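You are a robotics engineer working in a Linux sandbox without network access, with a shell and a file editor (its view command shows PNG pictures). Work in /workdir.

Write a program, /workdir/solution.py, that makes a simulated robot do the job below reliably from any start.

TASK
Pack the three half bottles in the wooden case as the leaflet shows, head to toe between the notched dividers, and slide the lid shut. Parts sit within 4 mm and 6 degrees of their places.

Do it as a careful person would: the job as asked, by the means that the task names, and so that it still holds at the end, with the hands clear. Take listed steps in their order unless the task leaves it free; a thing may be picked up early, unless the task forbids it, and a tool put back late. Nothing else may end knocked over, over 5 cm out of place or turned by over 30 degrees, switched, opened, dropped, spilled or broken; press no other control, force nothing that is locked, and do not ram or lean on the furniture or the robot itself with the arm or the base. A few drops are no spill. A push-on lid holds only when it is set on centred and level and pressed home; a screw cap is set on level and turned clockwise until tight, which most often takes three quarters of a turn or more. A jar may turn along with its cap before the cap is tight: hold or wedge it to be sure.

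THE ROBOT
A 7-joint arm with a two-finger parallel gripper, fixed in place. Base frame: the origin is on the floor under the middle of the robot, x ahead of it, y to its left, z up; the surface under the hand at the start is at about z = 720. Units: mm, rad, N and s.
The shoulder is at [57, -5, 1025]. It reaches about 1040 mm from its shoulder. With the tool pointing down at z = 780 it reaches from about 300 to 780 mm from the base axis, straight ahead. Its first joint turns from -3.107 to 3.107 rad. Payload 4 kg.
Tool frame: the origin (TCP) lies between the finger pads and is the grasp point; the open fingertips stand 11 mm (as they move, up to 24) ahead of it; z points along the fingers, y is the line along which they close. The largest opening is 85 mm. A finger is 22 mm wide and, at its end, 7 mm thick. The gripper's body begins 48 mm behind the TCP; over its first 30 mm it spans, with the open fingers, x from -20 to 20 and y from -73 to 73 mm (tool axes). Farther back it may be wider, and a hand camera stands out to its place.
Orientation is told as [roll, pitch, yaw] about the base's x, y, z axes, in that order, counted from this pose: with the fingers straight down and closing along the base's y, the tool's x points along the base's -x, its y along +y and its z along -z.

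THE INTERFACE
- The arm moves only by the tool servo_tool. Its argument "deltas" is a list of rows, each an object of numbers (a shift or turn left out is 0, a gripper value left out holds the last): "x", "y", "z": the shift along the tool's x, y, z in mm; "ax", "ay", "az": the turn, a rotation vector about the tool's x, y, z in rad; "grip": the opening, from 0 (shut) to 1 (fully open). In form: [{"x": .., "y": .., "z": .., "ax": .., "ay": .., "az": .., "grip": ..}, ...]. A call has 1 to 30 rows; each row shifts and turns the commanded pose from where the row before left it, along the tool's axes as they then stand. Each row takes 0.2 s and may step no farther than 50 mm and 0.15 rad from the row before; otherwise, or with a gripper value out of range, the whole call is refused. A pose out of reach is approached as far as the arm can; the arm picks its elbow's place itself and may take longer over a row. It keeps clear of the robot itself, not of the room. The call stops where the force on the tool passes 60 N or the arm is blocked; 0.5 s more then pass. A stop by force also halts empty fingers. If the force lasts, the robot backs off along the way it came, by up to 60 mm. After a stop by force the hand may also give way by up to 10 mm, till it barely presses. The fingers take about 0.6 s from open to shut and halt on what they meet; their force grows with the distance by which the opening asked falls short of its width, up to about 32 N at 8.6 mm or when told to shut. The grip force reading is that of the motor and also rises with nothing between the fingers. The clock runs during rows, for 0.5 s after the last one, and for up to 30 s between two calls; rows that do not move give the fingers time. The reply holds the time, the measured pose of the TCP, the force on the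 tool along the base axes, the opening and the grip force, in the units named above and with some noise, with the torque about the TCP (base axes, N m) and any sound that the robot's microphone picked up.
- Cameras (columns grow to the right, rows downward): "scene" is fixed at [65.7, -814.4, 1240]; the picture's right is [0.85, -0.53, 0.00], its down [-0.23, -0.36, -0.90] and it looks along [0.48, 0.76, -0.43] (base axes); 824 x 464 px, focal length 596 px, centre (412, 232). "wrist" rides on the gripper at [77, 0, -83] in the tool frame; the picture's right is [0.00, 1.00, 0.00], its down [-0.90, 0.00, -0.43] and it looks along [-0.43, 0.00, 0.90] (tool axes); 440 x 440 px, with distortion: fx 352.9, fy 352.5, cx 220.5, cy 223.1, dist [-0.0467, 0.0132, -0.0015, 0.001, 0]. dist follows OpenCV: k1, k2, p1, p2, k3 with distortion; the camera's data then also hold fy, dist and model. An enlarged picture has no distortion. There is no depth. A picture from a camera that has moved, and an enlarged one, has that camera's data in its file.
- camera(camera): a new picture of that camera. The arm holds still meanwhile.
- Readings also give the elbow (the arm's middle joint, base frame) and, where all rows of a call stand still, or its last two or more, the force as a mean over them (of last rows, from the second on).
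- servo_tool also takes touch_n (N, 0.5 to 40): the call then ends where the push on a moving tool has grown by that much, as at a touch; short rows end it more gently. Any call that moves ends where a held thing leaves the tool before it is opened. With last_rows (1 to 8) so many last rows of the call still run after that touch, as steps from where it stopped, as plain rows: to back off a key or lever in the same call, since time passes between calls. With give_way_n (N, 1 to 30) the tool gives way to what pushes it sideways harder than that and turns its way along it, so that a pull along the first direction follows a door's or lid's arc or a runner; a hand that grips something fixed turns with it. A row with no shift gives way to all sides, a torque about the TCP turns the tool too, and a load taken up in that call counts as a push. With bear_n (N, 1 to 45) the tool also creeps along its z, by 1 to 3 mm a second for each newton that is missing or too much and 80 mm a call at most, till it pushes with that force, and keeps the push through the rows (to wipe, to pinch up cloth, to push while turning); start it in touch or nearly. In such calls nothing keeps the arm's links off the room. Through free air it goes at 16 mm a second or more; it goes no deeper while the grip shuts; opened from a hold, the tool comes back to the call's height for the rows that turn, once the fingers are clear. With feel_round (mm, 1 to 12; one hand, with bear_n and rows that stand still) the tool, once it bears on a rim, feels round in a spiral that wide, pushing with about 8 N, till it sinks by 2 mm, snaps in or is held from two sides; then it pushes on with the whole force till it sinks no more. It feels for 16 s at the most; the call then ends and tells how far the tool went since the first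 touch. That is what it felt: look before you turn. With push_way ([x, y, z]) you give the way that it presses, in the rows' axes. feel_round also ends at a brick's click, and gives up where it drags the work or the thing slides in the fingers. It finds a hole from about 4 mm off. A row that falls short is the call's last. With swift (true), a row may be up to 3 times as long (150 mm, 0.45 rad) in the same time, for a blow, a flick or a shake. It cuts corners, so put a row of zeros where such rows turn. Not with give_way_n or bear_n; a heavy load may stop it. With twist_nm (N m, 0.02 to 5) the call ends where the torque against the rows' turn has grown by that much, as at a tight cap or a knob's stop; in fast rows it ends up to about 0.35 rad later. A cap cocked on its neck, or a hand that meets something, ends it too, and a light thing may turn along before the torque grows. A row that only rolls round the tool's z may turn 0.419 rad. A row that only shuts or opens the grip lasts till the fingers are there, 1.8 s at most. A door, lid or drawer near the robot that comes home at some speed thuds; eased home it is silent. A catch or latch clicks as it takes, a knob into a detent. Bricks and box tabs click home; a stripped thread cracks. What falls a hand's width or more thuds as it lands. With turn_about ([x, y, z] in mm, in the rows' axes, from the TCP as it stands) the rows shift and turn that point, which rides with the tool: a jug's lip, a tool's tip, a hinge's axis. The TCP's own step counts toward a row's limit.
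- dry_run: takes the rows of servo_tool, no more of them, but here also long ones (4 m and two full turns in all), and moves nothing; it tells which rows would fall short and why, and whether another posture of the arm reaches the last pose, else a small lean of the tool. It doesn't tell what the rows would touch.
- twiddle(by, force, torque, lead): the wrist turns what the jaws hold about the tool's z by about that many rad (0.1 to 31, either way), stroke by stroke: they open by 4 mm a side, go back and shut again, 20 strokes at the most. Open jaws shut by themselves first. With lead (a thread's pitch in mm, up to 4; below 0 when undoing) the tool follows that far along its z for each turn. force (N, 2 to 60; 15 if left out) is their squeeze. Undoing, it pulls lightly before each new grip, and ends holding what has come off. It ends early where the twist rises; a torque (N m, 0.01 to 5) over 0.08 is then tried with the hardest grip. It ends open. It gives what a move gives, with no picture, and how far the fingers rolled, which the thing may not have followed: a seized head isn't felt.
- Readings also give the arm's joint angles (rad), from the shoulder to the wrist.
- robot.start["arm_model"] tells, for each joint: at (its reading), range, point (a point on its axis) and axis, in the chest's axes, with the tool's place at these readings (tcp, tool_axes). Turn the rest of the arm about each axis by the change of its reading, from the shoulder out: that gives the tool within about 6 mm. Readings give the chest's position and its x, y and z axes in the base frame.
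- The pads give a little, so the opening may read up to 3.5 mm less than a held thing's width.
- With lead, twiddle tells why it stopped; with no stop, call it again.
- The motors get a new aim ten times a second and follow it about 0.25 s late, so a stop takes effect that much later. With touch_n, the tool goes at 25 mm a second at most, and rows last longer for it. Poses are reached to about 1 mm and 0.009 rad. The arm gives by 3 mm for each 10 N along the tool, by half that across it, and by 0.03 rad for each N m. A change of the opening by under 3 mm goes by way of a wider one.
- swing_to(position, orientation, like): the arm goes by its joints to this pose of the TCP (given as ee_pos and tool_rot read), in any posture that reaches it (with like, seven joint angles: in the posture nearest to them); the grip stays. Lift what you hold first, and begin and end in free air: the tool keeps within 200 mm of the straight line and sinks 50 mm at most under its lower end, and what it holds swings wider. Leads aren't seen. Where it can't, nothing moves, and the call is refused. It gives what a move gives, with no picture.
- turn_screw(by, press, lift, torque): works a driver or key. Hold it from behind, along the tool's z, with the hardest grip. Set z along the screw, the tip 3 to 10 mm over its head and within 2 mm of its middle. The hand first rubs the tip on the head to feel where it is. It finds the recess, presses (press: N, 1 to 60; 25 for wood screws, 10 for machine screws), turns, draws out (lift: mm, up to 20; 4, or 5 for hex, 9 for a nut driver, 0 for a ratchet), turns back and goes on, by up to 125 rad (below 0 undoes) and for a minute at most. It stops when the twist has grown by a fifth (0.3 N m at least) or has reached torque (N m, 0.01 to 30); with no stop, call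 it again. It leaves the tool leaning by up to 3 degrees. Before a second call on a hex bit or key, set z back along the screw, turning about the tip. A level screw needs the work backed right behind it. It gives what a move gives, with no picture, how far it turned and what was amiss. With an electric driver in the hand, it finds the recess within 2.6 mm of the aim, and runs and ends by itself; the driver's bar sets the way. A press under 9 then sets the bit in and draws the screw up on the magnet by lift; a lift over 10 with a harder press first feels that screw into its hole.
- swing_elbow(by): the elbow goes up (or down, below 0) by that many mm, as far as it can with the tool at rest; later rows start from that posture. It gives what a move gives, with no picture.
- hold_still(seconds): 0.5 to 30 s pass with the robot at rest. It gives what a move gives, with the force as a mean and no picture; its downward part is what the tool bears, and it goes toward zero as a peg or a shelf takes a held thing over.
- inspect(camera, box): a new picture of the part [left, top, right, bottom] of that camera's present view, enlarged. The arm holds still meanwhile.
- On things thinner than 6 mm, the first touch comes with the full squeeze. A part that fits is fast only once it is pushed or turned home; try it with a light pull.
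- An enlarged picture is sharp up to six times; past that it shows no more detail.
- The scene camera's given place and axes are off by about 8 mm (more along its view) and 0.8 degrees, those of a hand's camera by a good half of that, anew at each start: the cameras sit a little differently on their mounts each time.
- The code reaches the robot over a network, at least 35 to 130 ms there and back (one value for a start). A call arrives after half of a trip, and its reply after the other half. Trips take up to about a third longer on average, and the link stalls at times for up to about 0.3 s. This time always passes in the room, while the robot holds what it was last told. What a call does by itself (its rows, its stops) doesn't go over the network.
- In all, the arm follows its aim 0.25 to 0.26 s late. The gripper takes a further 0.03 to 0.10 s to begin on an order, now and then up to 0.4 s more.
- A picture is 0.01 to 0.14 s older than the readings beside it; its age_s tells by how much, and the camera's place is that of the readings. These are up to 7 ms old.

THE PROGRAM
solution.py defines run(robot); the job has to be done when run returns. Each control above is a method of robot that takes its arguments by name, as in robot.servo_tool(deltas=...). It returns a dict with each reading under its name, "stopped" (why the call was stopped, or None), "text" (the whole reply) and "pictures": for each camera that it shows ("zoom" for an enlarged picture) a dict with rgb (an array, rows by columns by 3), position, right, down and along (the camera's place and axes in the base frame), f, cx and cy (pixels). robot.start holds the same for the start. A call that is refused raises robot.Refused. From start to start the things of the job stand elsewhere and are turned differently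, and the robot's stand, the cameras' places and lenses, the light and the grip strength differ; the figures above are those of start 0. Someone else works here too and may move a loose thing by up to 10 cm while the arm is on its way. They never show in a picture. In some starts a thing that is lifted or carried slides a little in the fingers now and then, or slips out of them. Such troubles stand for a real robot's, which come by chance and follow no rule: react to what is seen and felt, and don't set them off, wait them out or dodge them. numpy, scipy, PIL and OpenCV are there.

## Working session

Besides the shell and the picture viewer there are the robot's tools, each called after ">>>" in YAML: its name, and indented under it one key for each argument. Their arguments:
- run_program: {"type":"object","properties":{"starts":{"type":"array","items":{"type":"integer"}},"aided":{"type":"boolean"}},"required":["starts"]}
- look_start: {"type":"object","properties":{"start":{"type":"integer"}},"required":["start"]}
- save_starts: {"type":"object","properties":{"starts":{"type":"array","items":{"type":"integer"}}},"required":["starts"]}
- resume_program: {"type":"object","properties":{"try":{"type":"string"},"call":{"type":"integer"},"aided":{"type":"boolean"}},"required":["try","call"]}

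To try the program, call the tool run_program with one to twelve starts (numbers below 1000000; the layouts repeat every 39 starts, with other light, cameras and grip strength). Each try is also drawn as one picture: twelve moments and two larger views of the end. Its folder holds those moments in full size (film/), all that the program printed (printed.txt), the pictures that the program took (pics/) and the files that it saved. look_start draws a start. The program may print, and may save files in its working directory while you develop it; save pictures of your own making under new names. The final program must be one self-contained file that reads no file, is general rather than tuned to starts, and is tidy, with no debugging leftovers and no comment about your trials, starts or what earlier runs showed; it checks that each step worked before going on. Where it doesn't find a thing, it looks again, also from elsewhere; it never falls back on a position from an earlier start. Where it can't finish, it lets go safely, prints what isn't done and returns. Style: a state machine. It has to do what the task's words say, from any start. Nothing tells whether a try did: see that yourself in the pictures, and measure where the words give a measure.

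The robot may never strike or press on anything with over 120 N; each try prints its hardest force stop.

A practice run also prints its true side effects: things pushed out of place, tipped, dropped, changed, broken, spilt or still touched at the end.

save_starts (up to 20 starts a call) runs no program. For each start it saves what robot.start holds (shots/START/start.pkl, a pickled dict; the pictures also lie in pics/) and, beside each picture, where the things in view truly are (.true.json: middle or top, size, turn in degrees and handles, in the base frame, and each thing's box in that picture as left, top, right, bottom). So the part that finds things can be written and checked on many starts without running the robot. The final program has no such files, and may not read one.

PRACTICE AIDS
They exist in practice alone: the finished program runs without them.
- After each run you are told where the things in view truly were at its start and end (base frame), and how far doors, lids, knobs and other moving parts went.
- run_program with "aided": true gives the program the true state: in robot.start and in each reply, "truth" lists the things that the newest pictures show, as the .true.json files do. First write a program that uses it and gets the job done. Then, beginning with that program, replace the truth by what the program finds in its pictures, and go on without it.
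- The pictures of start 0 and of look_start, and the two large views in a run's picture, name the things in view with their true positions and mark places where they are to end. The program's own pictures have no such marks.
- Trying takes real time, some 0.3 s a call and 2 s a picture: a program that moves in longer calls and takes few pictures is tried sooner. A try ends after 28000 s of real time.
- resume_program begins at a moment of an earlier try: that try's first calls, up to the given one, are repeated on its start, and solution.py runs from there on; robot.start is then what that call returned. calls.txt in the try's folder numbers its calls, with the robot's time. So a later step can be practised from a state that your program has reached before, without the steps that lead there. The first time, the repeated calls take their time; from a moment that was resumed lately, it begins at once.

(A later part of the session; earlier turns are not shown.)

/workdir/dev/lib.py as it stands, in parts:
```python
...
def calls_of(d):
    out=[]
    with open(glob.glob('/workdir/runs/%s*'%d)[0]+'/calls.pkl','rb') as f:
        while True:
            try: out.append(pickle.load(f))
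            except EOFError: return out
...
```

```bash
cd /workdir && cat src/d_parts.py src/e_machine.py
```

```text
# ---------------------------------------------------------------- the parts, and how to hold them

class Part:
    """A thing to pack, with its seat in the case's frame. Its pose is where it was last seen, or None.

    Each kind of part offers grasps (the tool's pose in the part's frame) and, for each grasp, rests (how the part
    may be let go, in the frame of its destination), both with a cost.
    """

    view = (300.0, 0.4)

    def __init__(self, name, shape, seat):
        self.name, self.shape, self.seat = name, shape, seat
        self.pose = None
        self.packed = False

    def has_colour(self, vision, shots, place):
        """Whether what has this part's shape at a pose has its colour too."""
        return True


class Divider(Part):
    width, opening, release = 8.0, 24.0, 13.0
    rest_height = TABLE_Z + 25.0
    in_hand = (0, 1, 2, 4, 5)
    least_share = 0.7
    view = (300.0, 0.0)
    GRIP_DEPTH = 13.0

    def __init__(self, wood, lower):
        height = CASE_FLOOR + DIVIDER_HALF_HEIGHT * (1 if lower else 3)
        super().__init__(f"{'lower' if lower else 'upper'} {wood} divider", DividerShape(wood, lower),
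                         pose((-SLOT_X if wood == "dark" else SLOT_X, 0, height), math.pi / 2 * Z))
        self.wood, self.lower = wood, lower

    def has_colour(self, vision, shots, place):
        colour = vision.colour(shots, place, self.shape.outline()[:, :3] * (1, 0.3, 1))
        return colour is not None and (colour[1] < 0.66 * colour[0]) == (self.wood == "dark")

    def grasps(self):
        """On a land between two notches, pitched so that the camera sees the divider's end."""
        for spin, pitch in itertools.product((0, math.pi), (0.25, 0.35)):
            tips = (self.shape.land, 0, DIVIDER_HALF_HEIGHT - self.GRIP_DEPTH)
            yield turned(Z, spin) @ backed(tool_pose(tips, math.pi, -pitch * Y), tip_reach(self.width)), pitch

    def rests(self, grasp, parking):
        """Near the floor the hand is too wide for the end wall, so a lower divider slides the last bit by itself."""
        return [(pose((0, 0, height), spin * Z), height / 5) for spin in (0, math.pi) for height in range(0, 16, 2)]


class Bottle(Part):
    width, opening, release = 60.0, 69.0, 65.0
    rest_height = TABLE_Z + 43.0
    in_hand = (0, 1, 2, 4, 5)
    least_share = 0.55
    BALANCE, GRIP_DEPTH, WALL_LEAN = -20.0, 10.0, 0.38

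    def __init__(self, wine, side):
        super().__init__(f"{wine} bottle", BottleShape(),
                         pose((0, side * NOTCH_PITCH, 43.5), (0 if side else math.pi) * Z))
        self.wine, self.side = wine, side
        self.roll = 0.0

    def has_colour(self, vision, shots, place):
        capsule = np.vstack([arc(x * X, NECK_RADIUS, Z, Y, np.linspace(-0.7, 0.7, 5), X)[:, :3]
                             for x in np.linspace(72, 114, 8)])
        colour = vision.colour(shots, place, capsule)
        if colour is None:
            return False
        red, green, blue = colour
        if green < 0.45 * red and blue < 0.45 * red:
            return self.wine == "red"
        return self.wine == "white" if blue < 0.45 * green else self.wine == "rose" and blue > max(0.75 * red, 70)

    def grasp(self, heading, lean, pitch, offset):
        tool = pose((self.BALANCE + offset, 0, 0), lean * X) @ tool_pose((0, 0, 0), heading, pitch * Y)
        return backed(tool, tip_reach(self.width) - self.GRIP_DEPTH)

    def grasps(self):
        leans = np.arange(-5, 6) * self.WALL_LEAN / 4
        for heading, lean, pitch, offset in itertools.product((0, math.pi), leans, np.arange(-3, 4) * 0.1, (0, -34)):
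            yield self.grasp(heading, lean, pitch, offset), 1.5 * abs(pitch) + abs(offset) / 30

    def rests(self, grasp, parking):
        """Next to a wall the hand has to lean toward the middle of the case. The label should end on top."""
        held = math.atan2(grasp[1, 2], -grasp[2, 2])
        leans = np.arange(-3, 4) * self.WALL_LEAN / 4 if parking else [self.WALL_LEAN * self.side]
        return [(turned(X, lean - held), (1 if parking else 2) * abs(self.roll + lean - held)) for lean in leans]


class Lid(Part):
    width, opening, release = BATTEN_WIDTH, 36.0, 30.0
    rest_height = TABLE_Z + 26.0
    in_hand = (0, 5)
    least_share = 0.7
    view = (370.0, 0.4)

    def __init__(self):
        super().__init__("lid", LidShape(), pose((WALL - CASE_HALF_X + LID_HALF_X, 0, GROOVE_LOW)))

    def grasps(self):
        for heading, lean in itertools.product((-math.pi / 2, math.pi / 2), np.arange(-7, 8) * 0.15):
            tips = (LID_HALF_X - BATTEN_WIDTH / 2, 0, LID_THICK + 1.5 + 11 * abs(math.sin(lean)))
            yield backed(tool_pose(tips, heading, lean * X), tip_reach(self.width)), abs(lean)

    def rests(self, grasp, parking):
        return [(np.eye(4), 0)]


def clearance(tool, opening, obstacles):
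    """How far the hand keeps from the table and from obstacles (pairs of shape and pose) on its way to a pose."""
    points = hand_points(opening)
    points = np.vstack([carried(backed(tool, back), points) for back in (0, 6, 14, 25, 40)])
    return min([points[:, 2].min() - TABLE_Z,
                *(shape.distance(carried(inverse(place), points)) for shape, place in obstacles)])


# ---------------------------------------------------------------- the job

class State(enum.Enum):
    SURVEY = enum.auto()
    CHOOSE = enum.auto()
    FIND = enum.auto()
    PICK = enum.auto()
    CARRY = enum.auto()
    SET_DIVIDER = enum.auto()
    SET_BOTTLE = enum.auto()
    SLIDE_LID = enum.auto()
    CHECK = enum.auto()
    RECOVER = enum.auto()
    DONE = enum.auto()


class Packer:
    """The state machine: each state is a method that returns the next state."""

    LIFT = 110.0
    TRAVEL_Z = TABLE_Z + 160.0

    def __init__(self, robot):
        self.arm, self.vision = Arm(robot), Vision()
        self.case_shape, self.case = CaseShape(), None
        self.rose, self.red, self.white = Bottle("rose", 1), Bottle("red", -1), Bottle("white", 0)
        self.lid = Lid()
        # The leaflet's order; the middle bottle goes in last, as the hand needs its room for the outer ones.
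        self.parts = [Divider("dark", True), Divider("pale", True), self.rose, self.red, self.white,
                      Divider("dark", False), Divider("pale", False), self.lid]
        self.overview = []
        self.free_cradle = None
        self.part = self.parking = self.rest = self.hold = None

    def run(self):
        state = State.SURVEY
        state = _resume(self) or state  #DBG
        while state is not State.DONE:
            _mark(self, state)  #DBG
            try:
                state = getattr(self, state.name.lower())()
            except Setback as setback:
                print(f"{state.name.lower()}, {self.part.name if self.part else 'case'}: {setback}")
                state = State.RECOVER

    # ------------------------------------------------------------ looking

    def travel(self, goal, **pace):
        """Go to a pose, passing above everything on the table."""
        start = self.arm.pose
        over = [shifted(end, (self.TRAVEL_Z - end[2, 3]) * Z) for end in (start, goal) if end[2, 3] < self.TRAVEL_Z - 15]
        self.arm.move(*over, goal, **pace)

    def look(self, target, distance, tilt, heading=-math.pi):
        """A picture of a point; the tool tilts away from the robot, and more so where the reach asks for it."""
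        outward = np.cross(target - self.arm.kinematics.shoulder, Z)
        for extra in sorted(np.arange(-6, 16) * 0.05, key=abs):
            tool = tool_pose((0, 0, 0), heading, extra * outward / norm(outward) - tilt * Y)
            tool = shifted(tool, target - carried(tool @ CAMERA_ON_TOOL, distance * np.array([0, -0.13, 1])))
            if self.arm.kinematics.margin(tool) > 0.1:
                self.travel(tool)
                return self.arm.shot()
        raise Setback("no view of the place is within reach")

    def others(self, part):
        """The shapes and poses of everything known but a part."""
        things = [(other.shape, other.pose) for other in self.parts if other is not part and other.pose is not None]
        return things if part is None else [(self.case_shape, self.case), *things]

    def fit(self, shots, part, place, freedom, reaches):
        """Fit a part, or the case for None, minding what the other things hide."""
        fit = self.vision.fit(shots, part.shape if part else self.case_shape, place, freedom, reaches,
                              [(shape.boxes, other) for shape, other in self.others(part)])
        _p('    fit', part.name if part else 'case', _sh(fit.pose), 'share %.2f/%d sc %.2f' % (fit.share, fit.seen, fit.scatter), 'd', _d(place, fit.pose))  #DBG
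        return fit

    def set_case(self, place):
        self.case = place
        for part in self.parts:
            if part.packed:
                part.pose = place @ part.seat

    def refit_case(self, shots):
        fit = self.fit(shots, None, self.case, LEVEL, (8, 4, 2, 1))
        if fit.share < 0.6:
            raise Setback("the case is not where it was")
        self.set_case(fit.pose)

    def identify(self, shots, part, places):
        """The best fit of a part that starts from any of the places, or None."""
        fits = [self.fit(shots, part, place, LEVEL, (8, 4, 2, 1)) for place in places]
        fits = [fit for fit in fits if fit.share >= part.least_share and fit.seen > 40
                and part.has_colour(self.vision, shots, fit.pose)]
        return max(fits, key=lambda fit: fit.share, default=None)

    # ------------------------------------------------------------ planning

    def destination(self):
        return self.free_cradle if self.parking else self.case @ self.part.seat

    def plan(self):
        """The grasp and the rest with the fewest drawbacks among those that the arm reaches and that touch nothing."""
        part, margin, destination = self.part, self.arm.kinematics.margin, self.destination()
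        ways = []
        for grasp, grasp_cost in part.grasps():
            pick = part.pose @ grasp
            at_pick = min(margin(pick), margin(shifted(pick, self.LIFT * Z)))
            for rest, rest_cost in part.rests(grasp, self.parking) if at_pick > 0 else ():
                put = destination @ rest @ grasp
                before = shifted(put, 275 * destination[:3, 0] + 40 * Z if part is self.lid else self.LIFT * Z)
                least = min(at_pick, margin(put), margin(before))
                if least > 0:
                    ways.append((grasp_cost + rest_cost + 2 * max(0, 0.3 - least), grasp, rest))
        obstacles = self.others(part)
        for _, grasp, rest in sorted(ways, key=lambda way: way[0]):
            if (clearance(part.pose @ grasp, part.opening, obstacles) > 2
                    and clearance(destination @ rest @ grasp, part.release, obstacles) > 1.5):
                _p('    plan', round(_, 2), grasp[:3, 3].round(1), 'z', (part.pose @ grasp)[:3, 2].round(2), (destination @ rest @ grasp)[:3, 2].round(2))  #DBG
                return grasp, rest
        raise Setback("there is no room to grip it")

    # ------------------------------------------------------------ states

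    def survey(self):
        """Look over the table, find the case, and learn the camera's mount from views all round it."""
        self.overview = [self.look(np.array([610, y, TABLE_Z + 40]), 480, 0.35) for y in (-270, 50, 370)]
        places = [place @ turned(Z, quarter * math.pi / 2) for quarter in range(4)
                  for place in self.vision.search(self.overview, self.case_shape, TABLE_Z, 2)]
        fit = max((self.fit(self.overview, None, place, UPRIGHT, (10, 6, 3, 2, 1)) for place in places),
                  key=lambda fit: fit.share)
        middle = carried(fit.pose, CASE_RIM * Z)
        shots = [self.look(middle, 330, 0.15, -1.5 * math.pi), self.look(middle + 70 * Y, 380, 0.3),
                 self.look(middle, 310, 0.7), self.look(middle - 70 * Y, 380, 0.3),
                 self.look(middle, 330, 0.15, -0.5 * math.pi)]
        fit = self.vision.fit(shots + self.overview, self.case_shape, fit.pose, UPRIGHT, (10, 7, 4, 3, 2, 1.5, 1, 1),
                              calibrate=True)
        _p('    calibrated', _sh(fit.pose), fit.share, fit.scatter, self.vision.mount[:3, 3].round(2), turn_of(self.vision.mount).round(4))  #DBG
        self.set_case(fit.pose)
        for part in self.parts:
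            fit = self.identify(self.overview, part, self.vision.search(self.overview, part.shape, part.rest_height, 6))
            part.pose = fit and fit.pose
        return State.CHOOSE

    def choose(self):
        self.part = next((part for part in self.parts if not part.packed), None)
        self.parking = self.part is self.red and apart(self.red.pose, self.white.pose)[0] < 110
        if self.parking:
            self.part = self.white
        return State.FIND if self.part else State.DONE

    def find(self):
        part = self.part
        shot = self.look(part.pose[:3, 3], *part.view)
        fit = self.identify([shot], part, [part.pose])
        if fit is None:
            raise Setback("not found")
        part.pose = fit.pose
        return State.PICK

    def pick(self):
        arm, part = self.arm, self.part
        grasp, self.rest = self.plan()
        self.travel(shifted(part.pose @ grasp, self.LIFT * Z))
        arm.grip(part.opening)
        fit = self.fit([arm.shot()], part, part.pose, LEVEL, (3, 1.5, 1))
        if fit.share < 0.5 or apart(fit.pose, part.pose)[0] > 3:
            raise Setback("it has moved")
        part.pose = fit.pose
        tool = part.pose @ grasp
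        arm.move(backed(tool, 45), backed(tool, 18), step=25)
        arm.settle(backed(tool, 18), slack=0.9)
        if arm.feel(tool, 4) and apart(arm.pose, tool)[0] > 3:
            raise Setback("the fingers met something")
        arm.settle(tool, slack=1.2)
        arm.grip(0)
        if abs(arm.opening + 1.5 - part.width) > 3.5:
            raise Setback("the fingers missed it")
        self.hold = inverse(arm.pose) @ part.pose
        _p('    hold', _d(inverse(grasp), self.hold))  #DBG
        self.fit([arm.shot()], part, part.pose, part.in_hand, (3, 1.5, 1, 0.7))  #DBG
        if part is self.rose:
            self.free_cradle = part.pose
        return State.CARRY

    def carry(self):
        arm, part = self.arm, self.part
        start = arm.pose
        arm.move(shifted(start, 25 * Z), step=6)
        arm.move(shifted(start, self.LIFT * Z), step=25)
        shot = arm.shot(); self.fit([shot], part, shot.tool @ self.hold, part.in_hand, (5, 3, 1.5, 1, 0.7))  #DBG
        if part is self.lid:
            return State.SLIDE_LID
        put = self.destination() @ self.rest @ inverse(self.hold)
        if isinstance(part, Bottle) and not self.parking:
            shot = self.look(carried(self.case, CASE_RIM * Z), 290, 0.0, heading_of(put))
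            part.pose = shot.tool @ self.hold
            self.refit_case([shot])
        arm.move(shifted(self.destination() @ self.rest @ inverse(self.hold), self.LIFT * Z), step=30, turn=0.12)
        shot = arm.shot()
        fit = self.fit([shot], part, shot.tool @ self.hold, part.in_hand, (5, 3, 1.5, 1, 0.7))
        part.pose = fit.pose if isinstance(part, Bottle) else shot.tool @ self.hold
        self.hold = inverse(shot.tool) @ part.pose
        if isinstance(part, Divider):
            self.refit_case([shot])
        return State.SET_DIVIDER if isinstance(part, Divider) else State.SET_BOTTLE

    def let_go(self):
        arm = self.arm
        self.part.pose = arm.pose @ self.hold
        arm.grip(self.part.release)
        self.hold = None
        arm.feel(backed(arm.pose, 25), 15, 5.0)
        arm.move(backed(arm.pose, 70))

    def set_divider(self):
        arm, part = self.arm, self.part
        tool = self.destination() @ self.rest @ inverse(self.hold)
        entry = shifted(tool, (CASE_RIM + 3 - (part.seat @ self.rest)[2, 3] + DIVIDER_HALF_HEIGHT) * Z)
        arm.move(shifted(entry, 4 * Z), step=8)
        arm.settle(entry, carried(self.hold, -DIVIDER_HALF_HEIGHT * Z))
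        arm.shot()  #DBG
        if arm.feel(shifted(arm.pose, -12 * Z), 2.5, 1.0, 1.5):
            raise Setback("it missed the slots")
        near = (tool @ self.hold)[:3, 0] * np.sign(self.hold[0, 0])
        for depth in (16, 45, entry[2, 3] - tool[2, 3]):
            if arm.feel(shifted(entry, 0.9 * near - depth * Z), 4, 2.0, 1.5) and apart(arm.pose, tool)[0] > 4:
                raise Setback("it stuck in the slots")
        arm.shot()  #DBG
        self.let_go()
        return State.CHECK

    def set_bottle(self):
        arm, part = self.arm, self.part
        tool = self.destination() @ self.rest @ inverse(self.hold)
        arm.move(shifted(tool, 90 * Z), step=10)
        arm.settle(shifted(tool, 90 * Z), self.hold[:3, 3], 0.9)
        if arm.feel(shifted(tool, 12 * Z), 4, 4.0):
            raise Setback("it met something on the way down")
        arm.settle(shifted(tool, 12 * Z), self.hold[:3, 3])
        arm.feel(shifted(tool, -3 * Z), 4, 1.0)
        _p('    at', _d(self.destination() @ self.rest, arm.pose @ self.hold))  #DBG
        self.let_go()
        part.roll += turn_of(self.rest)[0]
        return State.CHECK

    def slide_lid(self):
        arm = self.arm
        mouth = pose((CASE_HALF_X + 8 + LID_HALF_X, 0, GROOVE_LOW + 1.6))
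        entry = self.case @ mouth @ inverse(self.hold)
        arm.move(shifted(entry, 45 * Z), shifted(entry, 5 * Z), step=20, turn=0.1)
        arm.settle(entry, carried(self.hold, -LID_HALF_X * X))
        arm.robot.camera(camera="scene")
        return State.DONE

    def check(self):
        part = self.part
        self.arm.grip(85)
        if self.parking:
            part.pose = self.free_cradle
            return State.CHOOSE
        middle = carried(self.case, (CASE_RIM - 20) * Z)
        shots = [self.look(middle, 320, 0.35)]
        self.refit_case(shots)
        self.fit(shots, part, self.destination(), (0, 1, 2, 4, 5), (4, 2, 1, 1))
        part.packed = True
        self.set_case(self.case)
        return State.CHOOSE

    def recover(self):
        self.arm.shot()
        return State.DONE


def run(robot):
    robot = _Log(robot)  #DBG
    Packer(robot).run()
    robot.save()  #DBG
```

```bash
cd /workdir && cat dev/log.py dev/mk.sh dev/dl.sh dev/pv.py dev/lib.py
```

```text
# ---- development log
import pickle as _pk, atexit as _ax, os as _os, time as _tm
class _Log:
    def __init__(s, robot):
        s._r = robot; s.start = robot.start; s.Refused = robot.Refused; s.calls = []; s.tag = ''; s.n = 0
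        if _RESUME:
            s.first = _pk.load(open('/workdir/runs/%s/first.pkl' % _RESUME[0], 'rb')); s.now = robot.start; s.start = s.first; s.n = _RESUME[1]
        _pk.dump(dict(s.start), open('first.pkl', 'wb'))
        s.f = open('calls.pkl', 'wb')
    def __getattr__(s, n):
        f = getattr(s._r, n)
        def g(**k):
            r = f(**k); s.n += 1
            rec = {a: b for a, b in r.items() if a != 'pictures'}
            rec['pics'] = {c: {a: b for a, b in p.items()} for c, p in r.get('pictures', {}).items()}
            if rec['pics']: _p('      picture, call', s.n)
            _pk.dump((n, s.tag, k, rec, s.n), s.f); s.f.flush()
            return r
        return g
    def save(s): pass
def _sh(T): return '%s yaw %.2f tilt %s' % (T[:3,3].round(1), math.degrees(yaw_of(T)), np.degrees(T[2,:2]).round(1))
def _d(A, B):
    D = inverse(A) @ B
    return '%s %s' % (D[:3,3].round(1), np.degrees(turn_of(D)).round(1))
_DBG = open('dbg.txt', 'w', buffering=1)
def _p(*a): print(*a, file=_DBG)
def _st(arm, tag=''):
    r = arm.reply
    _p(tag, arm.robot.n, 't', r['time'], arm.pose[:3,3].round(1), r['tool_rot'], 'F', r['wrist_force'], 'T', r['torque'], 'w', r['width'], r['grip_force'], 'q', np.round(r['joint angles'],1), (r['stopped'] or '')[:70])
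_T0 = _tm.time()
def _mark(m, state):
    r = m.arm.robot; r.tag = state.name + ' ' + (m.part.name if m.part else '')
    _p('==', state.name, m.part.name if m.part else '', 'call', r.n, 't', m.arm.reply['time'], 'real %.0f cpu %.0f' % (_tm.time() - _T0, _tm.process_time()))
    def flat(o):
        return {k: (('part', m.parts.index(v)) if isinstance(v, Part) else v) for k, v in o.__dict__.items() if k not in ('arm', 'vision', 'parts', 'case_shape', 'shape', 'overview') and not isinstance(v, (Shot, list, enum.Enum))}
    _os.makedirs('states', exist_ok=True)
    _pk.dump((state.name, flat(m), [{k: v for k, v in flat(p).items() if k != 'seat'} for p in m.parts], m.vision.mount), open('states/%d.pkl' % r.n, 'wb'))
def _resume(m):
    if not _RESUME: return None
    name, d, ps, m.vision.mount = _pk.load(open('/workdir/runs/%s/states/%d.pkl' % _RESUME[:2], 'rb'))
    for k, v in d.items(): setattr(m, k, m.parts[v[1]] if isinstance(v, tuple) and v and isinstance(v[0], str) and v[0] == 'part' else v)
    for p, e in zip(m.parts, ps): p.__dict__.update(e)
    m.arm.reply = m.arm.robot.now
    if 'width' not in m.arm.reply: m.arm.send([{}])
    return State[name]
np.set_printoptions(suppress=True, linewidth=200)
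#!/bin/bash
# mk.sh [try call] [extra.py]
cd /workdir
R=None; if [ -n "$2" ]; then R="('$1', $2)"; X=$3; else X=$1; fi
(cat src/*.py dev/log.py; echo "_RESUME = $R"; [ -n "$X" ] && cat $X) > solution.py; python3 -m py_compile solution.py
#!/bin/bash
# dl.sh [run-prefix] : compact debug log
d=$(ls -d /workdir/runs/$1* | tail -1)
sed -n '/== CHOOSE\|== FIND\|== PICK\|== CARRY\|== SET\|== SLIDE\|== CHECK/,$p' $d/dbg.txt | sed -e 's/ q \[[^]]*\]//' -e 's/^ *//' -e 's/stopped in row \([0-9]*\): the force.*/TOUCH \1/' -e 's/  */ /g' -e 's/tilt \[0\. 0\.\] //' | grep -v "^picture\|== CHOOSE" | cut -c1-170
exec(open('/workdir/dev/lib.py').read())
S=shots_of(sys.argv[1]);sc=float(sys.argv[2]);ids=[int(a) for a in sys.argv[3:]]
ims=[cv2.resize(bgr(S[i]),(int(440*sc),int(440*sc)),interpolation=cv2.INTER_CUBIC) for i in ids]
for im,i in zip(ims,ids): cv2.putText(im,str(i),(4,16),0,0.6,(0,255,0),2)
tile(ims,min(len(ims),max(1,int(1800/440/sc))))
import glob,pickle,sys
for _f in sorted(glob.glob('/workdir/src/*.py')):
    exec(compile(open(_f).read(),_f,'exec'))
def load(f):
    d=pickle.load(open(f,'rb'));s=Shot(d['pic']);s.opening=d.get('width',85.0);return s
def draw(v,shot,shape,place,sc=2,im=None,others=(),reach=1.0):
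    if im is None: im=cv2.resize(shot.rgb.astype(np.uint8)[:,:,::-1],None,fx=sc,fy=sc,interpolation=cv2.INTER_CUBIC)
    pts,found,n,w,_=v.match_edges(shot,shape,place,reach,others)
    at=v.pixels(shot,carried(place,pts))
    for a,f,k in zip(at,found,w):
        ok=k>0 and norm(a-f)<1
        cv2.circle(im,tuple(int(round(t*8)) for t in (a+0.5)*sc-0.5),8,(0,255,0) if ok else (255,0,255),-1,cv2.LINE_AA,3)
    return im
def tile(ims,cols,f='/tmp/a.png'):
    ims=list(ims)+[np.zeros_like(ims[0])]*(-len(ims)%cols)
    cv2.imwrite(f,np.vstack([np.hstack(ims[i:i+cols]) for i in range(0,len(ims),cols)]))
def show(T): return '%s yaw %.2f tilt %s'%(T[:3,3].round(2),math.degrees(yaw_of(T)),np.degrees(T[2,:2]).round(2))
np.set_printoptions(suppress=True,linewidth=170)
def runlog(d):
    start,calls=pickle.load(open(d+'/log.pkl','rb'));out=[];w=start['width'];truth={}
    for n,tag,k,rec in calls:
        w=rec.get('width',w)
        for t in rec.get('truth') or []: truth.setdefault((t['name'],t['tilt']),t)
        for c,p in rec['pics'].items():
            if k.get('camera')=='wrist':
                s=Shot(p);s.opening=w;s.tag=tag;s.pic=p;s.truth=rec.get('truth');out.append(s)
    return start,calls,out,truth
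def ortho(v,s,T,ru,rv,res,grid=10):
    a=np.arange(ru[0],ru[1],res);b=np.arange(rv[0],rv[1],res)
    A,B=np.meshgrid(a,b);uv=v.pixels(s,carried(T,np.dstack([A,B,0*A]))).astype(np.float32)
    im=cv2.remap(s.rgb.astype(np.uint8),uv[...,0],uv[...,1],cv2.INTER_CUBIC)[:,:,::-1].copy()
    for t in np.arange(np.ceil(ru[0]/grid)*grid,ru[1],grid):
        k=int(round((t-ru[0])/res));im[::6,min(k,len(a)-1)]=(255,255,0);cv2.putText(im,'%g'%t,(k+2,12),0,0.35,(0,255,0))
    for t in np.arange(np.ceil(rv[0]/grid)*grid,rv[1],grid):
        k=int(round((t-rv[0])/res));im[min(k,len(b)-1),::6]=(255,255,0);cv2.putText(im,'%g'%t,(2,k-2),0,0.35,(0,255,0))
    return im
def calls_of(d):
    out=[]
    with open(glob.glob('/workdir/runs/%s*'%d)[0]+'/calls.pkl','rb') as f:
        while True:
            try: out.append(pickle.load(f))
            except EOFError: return out
def shots_of(d):
    out={};w=85.0
    for n,tag,k,rec,i in calls_of(d):
        w=rec.get('width',w)
        for c,p in rec['pics'].items():
            s=Shot(p);s.opening=w;s.tag=tag;s.truth=rec.get('truth');out[i]=s
    return out
def state_of(d,i):
    return pickle.load(open(glob.glob('/workdir/runs/%s*'%d)[0]+'/states/%d.pkl'%i,'rb'))
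def bgr(s,sc=1.0): return cv2.resize(s.rgb.astype(np.uint8)[:,:,::-1],None,fx=sc,fy=sc,interpolation=cv2.INTER_CUBIC)
```

```bash
cd /workdir && ls runs/015_start2 runs/015_start2/film; cat runs/015_start2/printed.txt; dev/dl.sh 015_start2 | tail -40; dev/dl.sh 015_start2/ | tail -40
```

```text
runs/015_start2:
calls.pkl
calls.txt
dbg.txt
film
film.png
first.pkl
pics
printed.txt
solution.py
states

runs/015_start2/film:
00_0s.png
01_7s.png
02_13s.png
03_30s.png
04_37s.png
05_44s.png
06_44s.png
07_74s.png
08_80s.png
09_86s.png
10_91s.png
11_91s.png
carry, lower dark divider: the arm fell short: stopped in row 8: the held thing left the tool; the commanded pose is now the measured one
send 204 t 422.4 [563.9 26.7 813.2] [-0.003, 0.243, 3.084] F [-1.6, -0.4, 0.3] T [-0.01, -0.02, -0.04] w 8.1 25.4 TOUCH 6
send 206 t 423.7 [564. 26.7 813.2] [-0.003, 0.243, 3.084] F [-0.3, -0.1, 0.3] T [-0.01, 0.01, 0.04] w 13.1 0.0 
send 207 t 425.3 [558.1 26.6 837.6] [-0.003, 0.244, 3.084] F [-0.8, -0.5, -0.3] T [0.01, -0.02, 0.02] w 13.1 0.0 
send 208 t 427.3 [541.2 28. 905.3] [-0.003, 0.244, 3.084] F [0.2, -0.5, 0.3] T [-0.04, -0.04, -0.01] w 13.1 0.0 
== CHECK upper dark divider call 208 t 427.3 real 531 cpu 47
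send 209 t 428.9 [541.1 28. 905.1] [-0.003, 0.243, 3.084] F [-0.1, 0.0, 0.4] T [0.03, -0.04, -0.03] w 85.1 0.1 
send 210 t 431.3 [ 489.1 109.1 1015.8] [0.002, 0.345, -3.14] F [0.4, 0.5, 1.0] T [0.03, -0.02, 0.0] w 85.1 0.1 
fit case [544. 107.7 720.1] yaw 86.92 share 0.93/373 sc 0.17 d [0.1 0.1 0. ] [0. 0. 0.]
fit upper dark divider [538.9 28. 781.8] yaw 177.61 tilt [-2.7 0. ] share 0.99/134 sc 0.26 d [ 0.9 -0.1 -1.3] [-0. 2.7 0.7]
== FIND upper pale divider call 211 t 431.3 real 535 cpu 48
send 212 t 434.7 [ 467. -200.2 948.3] [-0.005, 0.005, 3.142] F [-0.3, 0.4, 0.5] T [0.0, -0.01, 0.03] w 85.1 0.1 
fit upper pale divider [ 450.5 -200.1 745. ] yaw 90.10 share 0.86/134 sc 0.23 d [-0.8 -0.4 0. ] [0. 0. 0.1]
== PICK upper pale divider call 213 t 434.7 real 539 cpu 48
plan 0.26 [38.5 -0. 29.5] z [-0. 0.25 -0.97] [ 0.25 -0.01 -0.97]
send 214 t 439.1 [ 451. -162.4 884.5] [0.002, 0.248, -1.571] F [-0.7, -0.9, -0.1] T [0.0, 0.0, -0.01] w 85.1 0.0 
send 215 t 440.6 [ 450.9 -162.3 884.3] [0.002, 0.248, -1.571] F [0.3, 0.3, -0.3] T [0.01, 0.0, 0.01] w 23.3 0.0 
fit upper pale divider [ 450.5 -198.5 745. ] yaw 90.08 share 1.00/117 sc 0.24 d [1.6 0.1 0. ] [ 0. 0. -0.]
send 217 t 444.0 [ 450. -164.5 791.9] [0.002, 0.248, -1.571] F [-0.8, 0.2, 0.5] T [0.02, -0.02, 0.01] w 23.3 0.0 
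settle 0 [0.4 0. 0. ] [2. 2. 2.]
send 218 t 446.4 [ 450.4 -159.8 774.4] [0.002, 0.248, -1.571] F [-0.2, -0.8, 1.1] T [0.0, -0.01, -0.01] w 23.3 0.0 
settle 0 [ 0. -0.2 0.1] [2. 2. 2.]
send 219 t 447.6 [ 450.4 -159.7 774.4] [0.002, 0.248, -1.571] F [-0.5, 0.4, -0.2] T [0.02, -0.03, 0.01] w 7.9 25.9 
hold [-0.3 -0. 0. ] [ 0.1 -0.1 0.1]
fit upper pale divider [ 451. -198.7 748.7] yaw 90.25 tilt [-2.9 0. ] share 1.00/41 sc 0.32 d [-0.2 -0.6 3.7] [-0. 2.9 0.2]
== CARRY upper pale divider call 220 t 447.6 real 550 cpu 48
send 221 t 449.7 [ 449.9 -160.1 799.1] [0.002, 0.248, -1.571] F [0.0, -0.7, -0.3] T [-0.02, -0.01, 0.01] w 7.9 25.9 
send 222 t 452.1 [ 451.3 -159.8 884.2] [-0.005, 0.25, -1.573] F [0.2, 0.4, -0.2] T [0.01, 0.02, 0.01] w 7.9 26.1 
fit upper pale divider [ 451.9 -197.9 859.8] yaw 90.48 tilt [-5.6 0.4] share 1.00/41 sc 0.49 d [ 0.9 -0.5 5.3] [-0. 5.8 0.3]
send 224 t 456.7 [584.6 186.1 921.8] [0.0, 0.251, 3.093] F [0.2, -0.4, -1.3] T [0.0, -0.05, 0.0] w 7.9 25.8 
fit upper pale divider [546.9 187.8 886.5] yaw -2.64 tilt [2. 0.2] share 1.00/39 sc 0.62 d [ 0.9 0. -5.5] [-0. -1.8 -0. ]
fit case [544.4 107.3 720.1] yaw 86.96 share 0.99/115 sc 0.16 d [-0.4 -0.4 0. ] [0. 0. 0.]
== SET_DIVIDER upper pale divider call 225 t 456.7 real 563 cpu 48
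send 226 t 459.3 [588.1 185.9 872.8] [0.0, 0.252, 3.086] F [-0.4, 0.1, 0.1] T [0.01, -0.06, -0.01] w 7.9 26.0 
settle 0 [-0.9 -0.8 -3.8] [-2. 4. 0.]
send 227 t 460.1 [588.1 184.6 868.6] [0.0, 0.252, 3.086] F [0.2, 1.2, -0.2] T [-0.02, -0.04, -0.02] w 7.9 25.8 
settle 1 [-0.9 0.5 0.4] [-2. 4. 0.]
send 228 t 460.9 [586.5 184.9 869.5] [0.0, 0.252, 3.086] F [0.0, -0.1, -0.8] T [-0.01, -0.02, 0.01] w 7.9 25.5 
settle 2 [ 0.7 0.2 -0.5] [-2. 4. 0.]
send 230 t 463.3 [587.1 185.2 862.3] [0.007, 0.241, 3.088] F [2.0, 0.7, 0.0] T [0.03, 0.01, -0.03] w 7.9 26.3 TOUCH 9
== RECOVER upper pale divider call 230 t 463.3 real 572 cpu 48sed: can't read /workdir/runs/015_start2/states/dbg.txt: No such file or directory
```

View /workdir/start0/pics/000_scene.png

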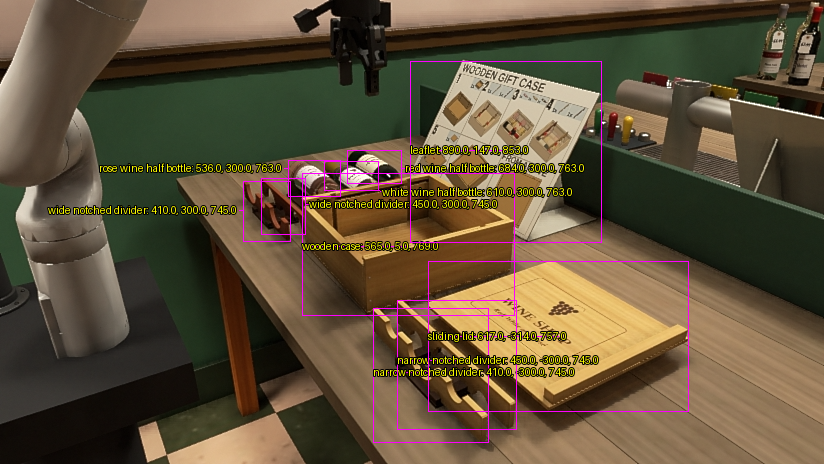

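```bash
cd /workdir && cat > dev/dl.sh <<'E'
#!/bin/bash
# dl.sh run : compact debug log
d=/workdir/runs/$1; [ -d $d ] || d=$(ls -d /workdir/runs/$1* | tail -1)
sed -n '/== CHOOSE\|== FIND\|== PICK\|== CARRY\|== SET\|== SLIDE\|== CHECK/,$p' $d/dbg.txt | sed -e 's/ q \[[^]]*\]//' -e 's/^ *//' -e 's/stopped in row \([0-9]*\): the force.*/TOUCH \1/' -e 's/  */ /g' -e 's/tilt \[0\. 0\.\] //' | grep -v "^picture\|== CHOOSE" | cut -c1-170
E
sed -i "s#glob.glob('/workdir/runs/%s\*'%d)\[0\]#sorted(glob.glob('/workdir/runs/%s*'%d))[0]#g" dev/lib.py
dev/dl.sh 015_start2 | tail -30; cat runs/015_start2/calls.txt | tail -8 | cut -c1-300
```

```text
== FIND lower dark divider call 16 t 44.0 real 116 cpu 40
send 17 t 74.0 [528.4 349.8 948.4] [0.0, 0.003, 3.14] F [0.8, 0.1, 0.5] T [-0.03, 0.01, 0.01] w 85.4 0.1 
fit lower dark divider [510.7 349.6 745. ] yaw 89.99 share 0.94/140 sc 0.27 d [-0. 0.2 0. ] [0. 0. 0.]
== PICK lower dark divider call 18 t 74.0 real 131 cpu 40
plan 2.65 [23.5 -0. 29.5] z [ 0. 0.25 -0.97] [ 0.25 -0.02 -0.97]
send 19 t 78.8 [510.4 373.2 884. ] [0.007, 0.248, -1.571] F [-0.1, -0.4, -0.7] T [0.01, 0.03, 0.0] w 85.4 0.1 
send 20 t 80.2 [510.9 373. 884. ] [0.0, 0.251, -1.571] F [0.3, 0.2, -0.1] T [-0.05, 0.01, -0.01] w 23.7 0.1 
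fit lower dark divider [510.7 350.3 745. ] yaw 89.99 share 0.89/140 sc 0.25 d [0.7 0. 0. ] [0. 0. 0.]
send 22 t 83.5 [510.4 369.1 791.6] [0.0, 0.251, -1.571] F [-0.6, -0.3, -1.1] T [0.0, 0.01, -0.01] w 23.7 0.0 
settle 0 [0.2 0.3 0.3] [-1. 0. 0.]
send 23 t 85.9 [510.3 373.4 774.2] [0.0, 0.251, -1.571] F [-0.8, 0.4, 0.3] T [0.02, 0.02, -0.03] w 23.7 0.0 
settle 0 [0.3 0.4 0.2] [-1. 0. 0.]
send 24 t 87.1 [510.3 373.3 774.4] [0.0, 0.251, -1.572] F [0.8, 0.3, -0.3] T [0.02, -0.04, 0.01] w 7.8 34.9 
hold [ 0.5 -0.4 0.1] [0. 0.1 0.1]
fit lower dark divider [511.1 350. 745.6] yaw 90.06 tilt [ 0.8 -0. ] share 0.96/47 sc 0.46 d [-0.3 -0.5 0.6] [-0. -0.8 0.1]
== CARRY lower dark divider call 25 t 87.1 real 142 cpu 40
send 26 t 89.2 [511.4 373.2 799.1] [0.0, 0.251, -1.572] F [0.6, -0.4, 0.6] T [0.0, 0.02, 0.01] w 7.8 35.1 
send 27 t 91.3 [509.2 373.4 881.3] [0.0, 0.251, -1.572] F [-0.1, 0.7, -0.3] T [0.02, -0.02, 0.0] w 0.1 27.8 stopped in row 8: the held thing left the tool; the commanded 
== RECOVER lower dark divider call 27 t 91.3 real 146 cpu 40
21 80.3 s camera
22 83.5 s servo_tool
23 85.9 s servo_tool
24 87.1 s servo_tool
25 87.1 s camera
26 89.2 s servo_tool
27 91.3 s servo_tool
28 91.3 s camera
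```

View /workdir/runs/015_start2/film.png

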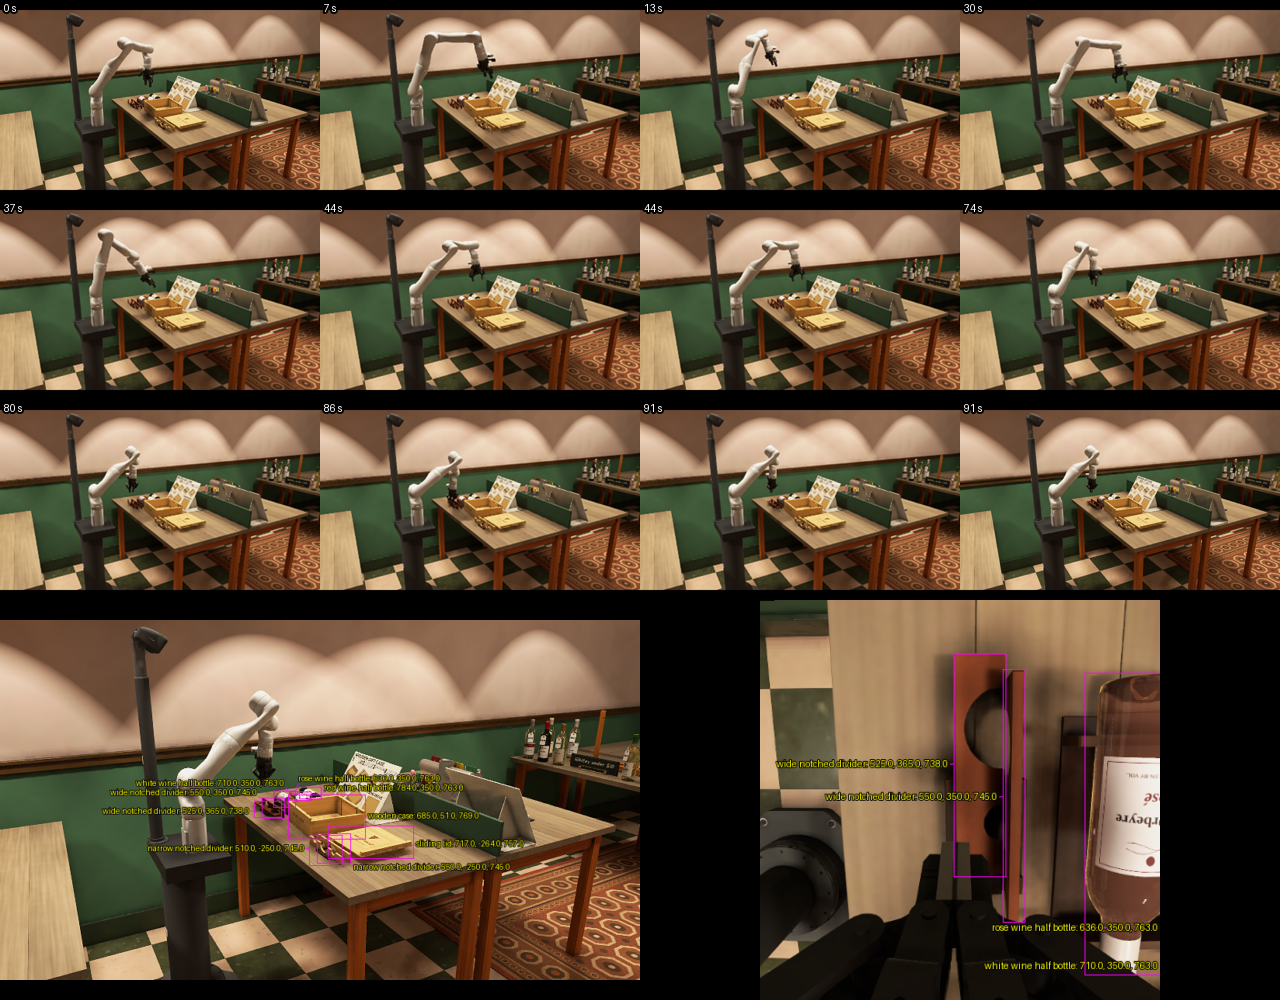

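```bash
cd /workdir && dev/dl.sh 015_start12 | grep -A16 "== SET_DIV" | grep -v "^settle\|^--" | cut -c1-150 | head -70; echo; grep -n "upper pale" runs/015_start15/dbg.txt | cut -c1-170
```

```text
== SET_DIVIDER lower dark divider call 31 t 94.2 real 152 cpu 38
send 32 t 96.2 [540.2 142.6 872.6] [-0.004, 0.248, 3.135] F [0.1, 0.9, 0.4] T [-0.01, -0.02, -0.01] w 8.0 28.1 
send 33 t 97.0 [540.2 141.6 870. ] [-0.004, 0.248, 3.135] F [0.0, 0.2, -0.6] T [-0.01, -0.02, 0.01] w 8.0 28.1 
send 35 t 100.0 [541.1 141.8 857.4] [-0.004, 0.248, 3.135] F [0.3, -0.1, -0.5] T [0.03, 0.04, -0.02] w 8.0 27.4 
send 36 t 101.0 [541.1 141.8 853.9] [-0.004, 0.248, 3.135] F [0.1, -0.4, 0.2] T [-0.01, 0.01, -0.01] w 8.0 27.9 
send 37 t 104.6 [541.8 141.9 824.9] [-0.004, 0.248, 3.135] F [-1.2, -0.3, -1.1] T [0.02, -0.01, 0.05] w 8.0 27.7 
send 38 t 109.1 [541.9 142. 789.7] [-0.004, 0.246, 3.135] F [1.0, -0.7, 0.4] T [0.0, 0.0, 0.01] w 0.1 22.9 TOUCH 19
send 40 t 110.3 [541.8 142. 789.7] [-0.004, 0.246, 3.135] F [0.4, 0.7, -0.1] T [-0.02, 0.01, -0.01] w 13.1 0.1 
send 41 t 111.9 [535.9 142.7 814.6] [-0.004, 0.248, 3.135] F [-0.1, -0.5, -0.3] T [0.02, 0.02, 0.0] w 13.1 0.1 
send 42 t 113.9 [518.5 142. 882.4] [-0.004, 0.248, 3.135] F [-0.6, 0.3, 0.0] T [-0.02, 0.01, 0.04] w 13.1 0.0 
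== CHECK lower dark divider call 42 t 113.9 real 175 cpu 38
send 43 t 115.3 [518.5 142. 882.3] [-0.004, 0.248, 3.135] F [0.2, 0.7, -0.2] T [0.0, 0.0, 0.0] w 85.2 0.1 
send 44 t 117.7 [ 462.4 62.7 1013.8] [0.0, 0.351, -3.142] F [0.9, 0.4, 0.1] T [-0.01, -0.01, 0.01] w 85.2 0.1 
fit case [517. 61.9 720.3] yaw -90.11 share 0.92/356 sc 0.18 d [ 0.1 -0.1 0. ] [ 0. 0. -0.]
fit lower dark divider [517.8 141.2 746.4] yaw -0.31 share 0.85/140 sc 0.37 d [ 0.6 -0.7 1.2] [ 0. -0. -0.2]
== SET_DIVIDER lower pale divider call 61 t 144.4 real 207 cpu 38
send 62 t 145.9 [555.4 -17.7 873.3] [0.002, 0.25, 3.135] F [0.0, 0.0, -0.6] T [-0.02, -0.03, 0.02] w 8.0 27.9 
send 63 t 146.7 [555.7 -17.6 869. ] [0.002, 0.25, 3.135] F [0.2, 0.4, -1.2] T [0.0, 0.01, 0.01] w 8.0 27.1 
send 65 t 149.8 [555.6 -17.6 856.8] [0.002, 0.25, 3.136] F [0.5, 0.5, -0.3] T [-0.03, -0.01, 0.04] w 8.0 27.6 
send 66 t 150.8 [555.9 -17.5 853.6] [0.002, 0.248, 3.137] F [0.9, 0.2, 0.0] T [-0.03, -0.02, 0.04] w 8.0 28.2 
send 67 t 154.3 [556.4 -17.9 823.5] [0.002, 0.25, 3.136] F [-0.1, 0.0, 0.6] T [0.0, -0.03, 0.03] w 8.0 27.6 
send 68 t 159.9 [556.1 -17.6 774.5] [0.002, 0.25, 3.136] F [-0.1, 0.6, 0.0] T [0.03, -0.04, 0.02] w 8.0 27.4 
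send 70 t 161.2 [556. -17.6 774.5] [0.011, 0.246, 3.138] F [-0.6, -0.2, -0.3] T [-0.01, -0.03, 0.01] w 12.9 0.0 
send 71 t 162.8 [549.4 -17.7 799.5] [0.011, 0.248, 3.138] F [0.1, 0.2, 0.2] T [0.01, 0.0, 0.03] w 12.9 0.1 
send 72 t 164.8 [532.5 -17.4 866.5] [0.011, 0.246, 3.138] F [-0.1, 0.0, -0.2] T [0.01, -0.02, 0.03] w 12.9 0.2 
== CHECK lower pale divider call 72 t 164.8 real 233 cpu 38
send 73 t 166.1 [532.4 -17.4 866.3] [0.011, 0.246, 3.138] F [-0.1, 0.3, -1.1] T [0.02, -0.01, -0.01] w 85.4 0.1 
send 74 t 168.7 [ 462.7 61.4 1016.4] [-0.007, 0.349, -3.138] F [0.1, -0.5, 0.3] T [-0.02, 0.01, 0.0] w 85.4 0.0 
fit case [517.8 61.7 720.3] yaw -90.08 share 0.93/358 sc 0.22 d [0.3 0.7 0. ] [0. 0. 0.1]
fit lower pale divider [518.1 -18.5 745.3] yaw -0.13 tilt [0.5 0. ] share 0.94/144 sc 0.36 d [ 0.4 -0.3 0. ] [ 0. -0.5 -0. ]
== SET_DIVIDER upper dark divider call 193 t 392.4 real 494 cpu 44
send 194 t 395.0 [540. 141.3 873.8] [-0.004, 0.253, -3.135] F [0.1, 1.3, -0.5] T [0.0, -0.01, 0.02] w 8.0 27.4 
send 195 t 395.8 [540. 140.9 868.2] [0.005, 0.25, -3.133] F [-0.3, 0.8, -1.6] T [0.02, 0.0, 0.04] w 8.0 27.7 
send 196 t 396.5 [540.6 141.8 868.6] [0.005, 0.251, -3.131] F [0.0, -0.2, -0.7] T [-0.01, -0.02, 0.0] w 8.0 28.1 
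send 198 t 399.6 [540.6 142.1 856.9] [0.005, 0.249, -3.138] F [1.3, 0.1, 0.8] T [-0.01, -0.02, -0.04] w 8.0 28.3 
send 199 t 400.8 [541.5 141.4 852.4] [0.004, 0.249, -3.141] F [-0.2, 0.7, -0.4] T [0.06, 0.02, -0.12] w 8.0 27.5 
send 200 t 404.4 [541.6 141.4 822.5] [0.004, 0.249, -3.141] F [0.7, 2.3, 1.6] T [0.01, 0.07, -0.16] w 8.0 28.0 
send 201 t 406.0 [541.3 141.5 817.5] [0.003, 0.258, 3.14] F [-0.4, 1.7, -0.5] T [0.04, -0.03, -0.09] w 8.0 27.6 TOUCH 6
== RECOVER upper dark divider call 201 t 406.0 real 521 cpu 45

63:    fit upper pale divider [ 499.4 -198.5  745. ] yaw 89.94 tilt [0. 0.] share 0.86/228 sc 0.28 d [1.3 0.1 0. ] [ 0.   0.  -0.1]
64:    fit upper pale divider [ 670.9 -340.1  745. ] yaw 0.08 tilt [0. 0.] share 0.49/134 sc 0.10 d [ 3.9 -5.3  0. ] [0.  0.  0.1]
65:    fit upper pale divider [ 465.7 -197.2  745. ] yaw 91.66 tilt [0. 0.] share 0.42/163 sc 0.42 d [ 0.1 -1.1  0. ] [0.  0.  1.7]
66:    fit upper pale divider [499.5 399.9 745. ] yaw 89.97 tilt [0. 0.] share 0.79/179 sc 0.35 d [-0.2 -0.   0. ] [ 0.  0. -0.]
67:    fit upper pale divider [499.5 385.2 745. ] yaw 90.00 tilt [0. 0.] share 0.74/178 sc 0.32 d [2.5 0.  0. ] [0. 0. 0.]
68:    fit upper pale divider [448.2  85.7 745. ] yaw 88.24 tilt [0. 0.] share 1.00/68 sc 0.17 d [0.5 3.8 0. ] [ 0.   0.  -1.8]
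429:== FIND upper pale divider call 213 t 424.1 real 526 cpu 47
432:    fit upper pale divider [448.2  85.7 745. ] yaw 88.24 tilt [0. 0.] share 0.00/0 sc inf d [0. 0. 0.] [0. 0. 0.]
433:== RECOVER upper pale divider call 215 t 426.4 real 529 cpu 47
```

```bash
cd /workdir && cat > /tmp/q.py <<'E'
exec(open('/workdir/dev/lib.py').read())
for run,ids in (('015_start12',(38,)),('015_start2',(27,))):
    for n,tag,k,rec,i in calls_of(run):
        if i in ids: print(run,i,rec['text'][:900],'\n')
E
python3 /tmp/q.py; for r in runs/01[2-5]*; do echo $r; grep -c "" $r/calls.txt; grep -n "left the tool\|w 0\.[0-9] " $r/dbg.txt | cut -c1-200; done; cat shots/15/pics/000_scene.true.json | head -c 1500; nproc; free -g
```

```text
015_start12 38 time: 109.1
ee_pos: [541.5, 142.0, 789.6]
tool_rot: [-0.004, 0.246, 3.135]
wrist_force: [1.0, -0.7, 0.4]
torque: [0.0, 0.0, 0.01]
width: 0.1
grip_force: 22.9
joint angles: [0.456, 0.67, 0.176, 1.911, -0.098, 0.335, -0.246]
elbow: [299.4, 108.7, 1355.2]
joints allow a turn about the tool's z of: [3.84, -4.538]
chest position: [-0.1, 0.1, 1024.9]
chest axes: [[1.0, 0.0, 0.0], [0.0, 1.0, 0.0], [0.0, 0.0, 1.0]]
stopped in row 19: the force on the tool changed by as much as was asked; the commanded pose now lies on the row's line, as far along as the tool got 

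015_start2 27 time: 91.3
ee_pos: [508.5, 373.3, 881.1]
tool_rot: [0.0, 0.251, -1.572]
wrist_force: [-0.1, 0.7, -0.3]
torque: [0.02, -0.02, 0.0]
width: 0.1
grip_force: 27.8
joint angles: [0.119, 0.892, -0.909, 1.408, 0.586, 0.97, 0.522]
elbow: [386.2, 28.7, 1293.6]
joints allow a turn about the tool's z of: [4.538, -2.793]
chest position: [0.1, -0.0, 1024.9]
chest axes: [[1.0, 0.0, 0.0], [0.0, 1.0, 0.0], [0.0, 0.0, 1.0]]
stopped in row 8: the held thing left the tool; the commanded pose is now the measured one 

runs/012_start15
104
runs/013_start15
100
2:      send 99 t 194.4 [573.7 423.1 817. ] [0.34, -0.097, -1.588] F [0.2, -0.7, 2.1] T [0.0, 0.04, -0.03] w 0.1 18.4 q [ 0.8  1.  -0.1  1.2  0.5  0.9  0.5] stopped in row 4: the held thing left the t
runs/014_start12
11
runs/014_start15
121
runs/014_start2
11
runs/014_start26
11
runs/015_start12
202
114:      send 38 t 109.1 [541.9 142.  789.7] [-0.004, 0.246, 3.135] F [1.0, -0.7, 0.4] T [0.0, 0.0, 0.01] w 0.1 22.9 q [ 0.5  0.7  0.2  1.9 -0.1  0.3 -0.2] stopped in row 19: the force on the tool ch
runs/015_start15
216
runs/015_start2
28
96:      send 27 t 91.3 [509.2 373.4 881.3] [0.0, 0.251, -1.572] F [-0.1, 0.7, -0.3] T [0.02, -0.02, 0.0] w 0.1 27.8 q [ 0.1  0.9 -0.9  1.4  0.6  1.   0.5] stopped in row 8: the held thing left the to
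runs/015_start26
231
{"time_s": 0.0, "things": [{"name": "wooden case", "centre": [597.0, 101.0, 769.0], "size": [274.0, 270.0, 98.0], "yaw": -92.0, "tilt": 0, "foot_top_z": [720.0, 817.0], "box": [321, 208, 480, 300]}, {"name": "wide notched divider", "centre": [460.0, 400.0, 745.0], "size": [254.0, 8.0, 38.0], "yaw": -90.0, "tilt": 0, "foot_top_z": [726.0, 764.0], "box": [293, 209, 318, 250]}, {"name": "wide notched divider", "centre": [500.0, 400.0, 745.0], "size": [254.0, 8.0, 38.0], "yaw": -90.0, "tilt": 180, "foot_top_z": [726.0, 764.0], "box": [308, 208, 321, 235]}, {"name": "narrow notched divider", "centre": [460.0, -200.0, 745.0], "size": [254.0, 8.0, 38.0], "yaw": -90.0, "tilt": 0, "foot_top_z": [726.0, 764.0], "box": [356, 286, 409, 366]}, {"name": "narrow notched divider", "centre": [500.0, -200.0, 745.0], "size": [254.0, 8.0, 38.0], "yaw": -90.0, "tilt": 180, "foot_top_z": [726.0, 764.0], "box": [377, 283, 434, 362]}, {"name": "red wine half bottle", "centre": [734.0, 400.0, 763.0], "size": [60.0, 60.0, 240.0], "yaw": 180.0, "tilt": 90, "foot_top_z": [733.0, 793.0], "box": [382, 193, 418, 211]}, {"name": "white wine half bottle", "centre": [660.0, 400.0, 763.0], "size": [60.0, 60.0, 240.0], "yaw": 0.0, "tilt": 90, "foot_top_z": [733.0, 793.0], "box": [361, 200, 393, 213]}, {"name": "rose wine half bottle", "centre": [586.0, 400.0, 763.0], "size": [60.0, 60.0, 240.0], "yaw": 180.0, "tilt": 90, "foot_top_z": [733.0, 793.0], "box": [330, 197, 364, 215]}, {"name": "sliding lid", "centre2
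               total        used        free      shared  buff/cache   available
Mem:               3           0           3           0           0           3
Swap:              0           0           0
```

```bash
cd /workdir && python3 dev/pv.py 015_start2 2 21 28
```

```text
(no output)
```

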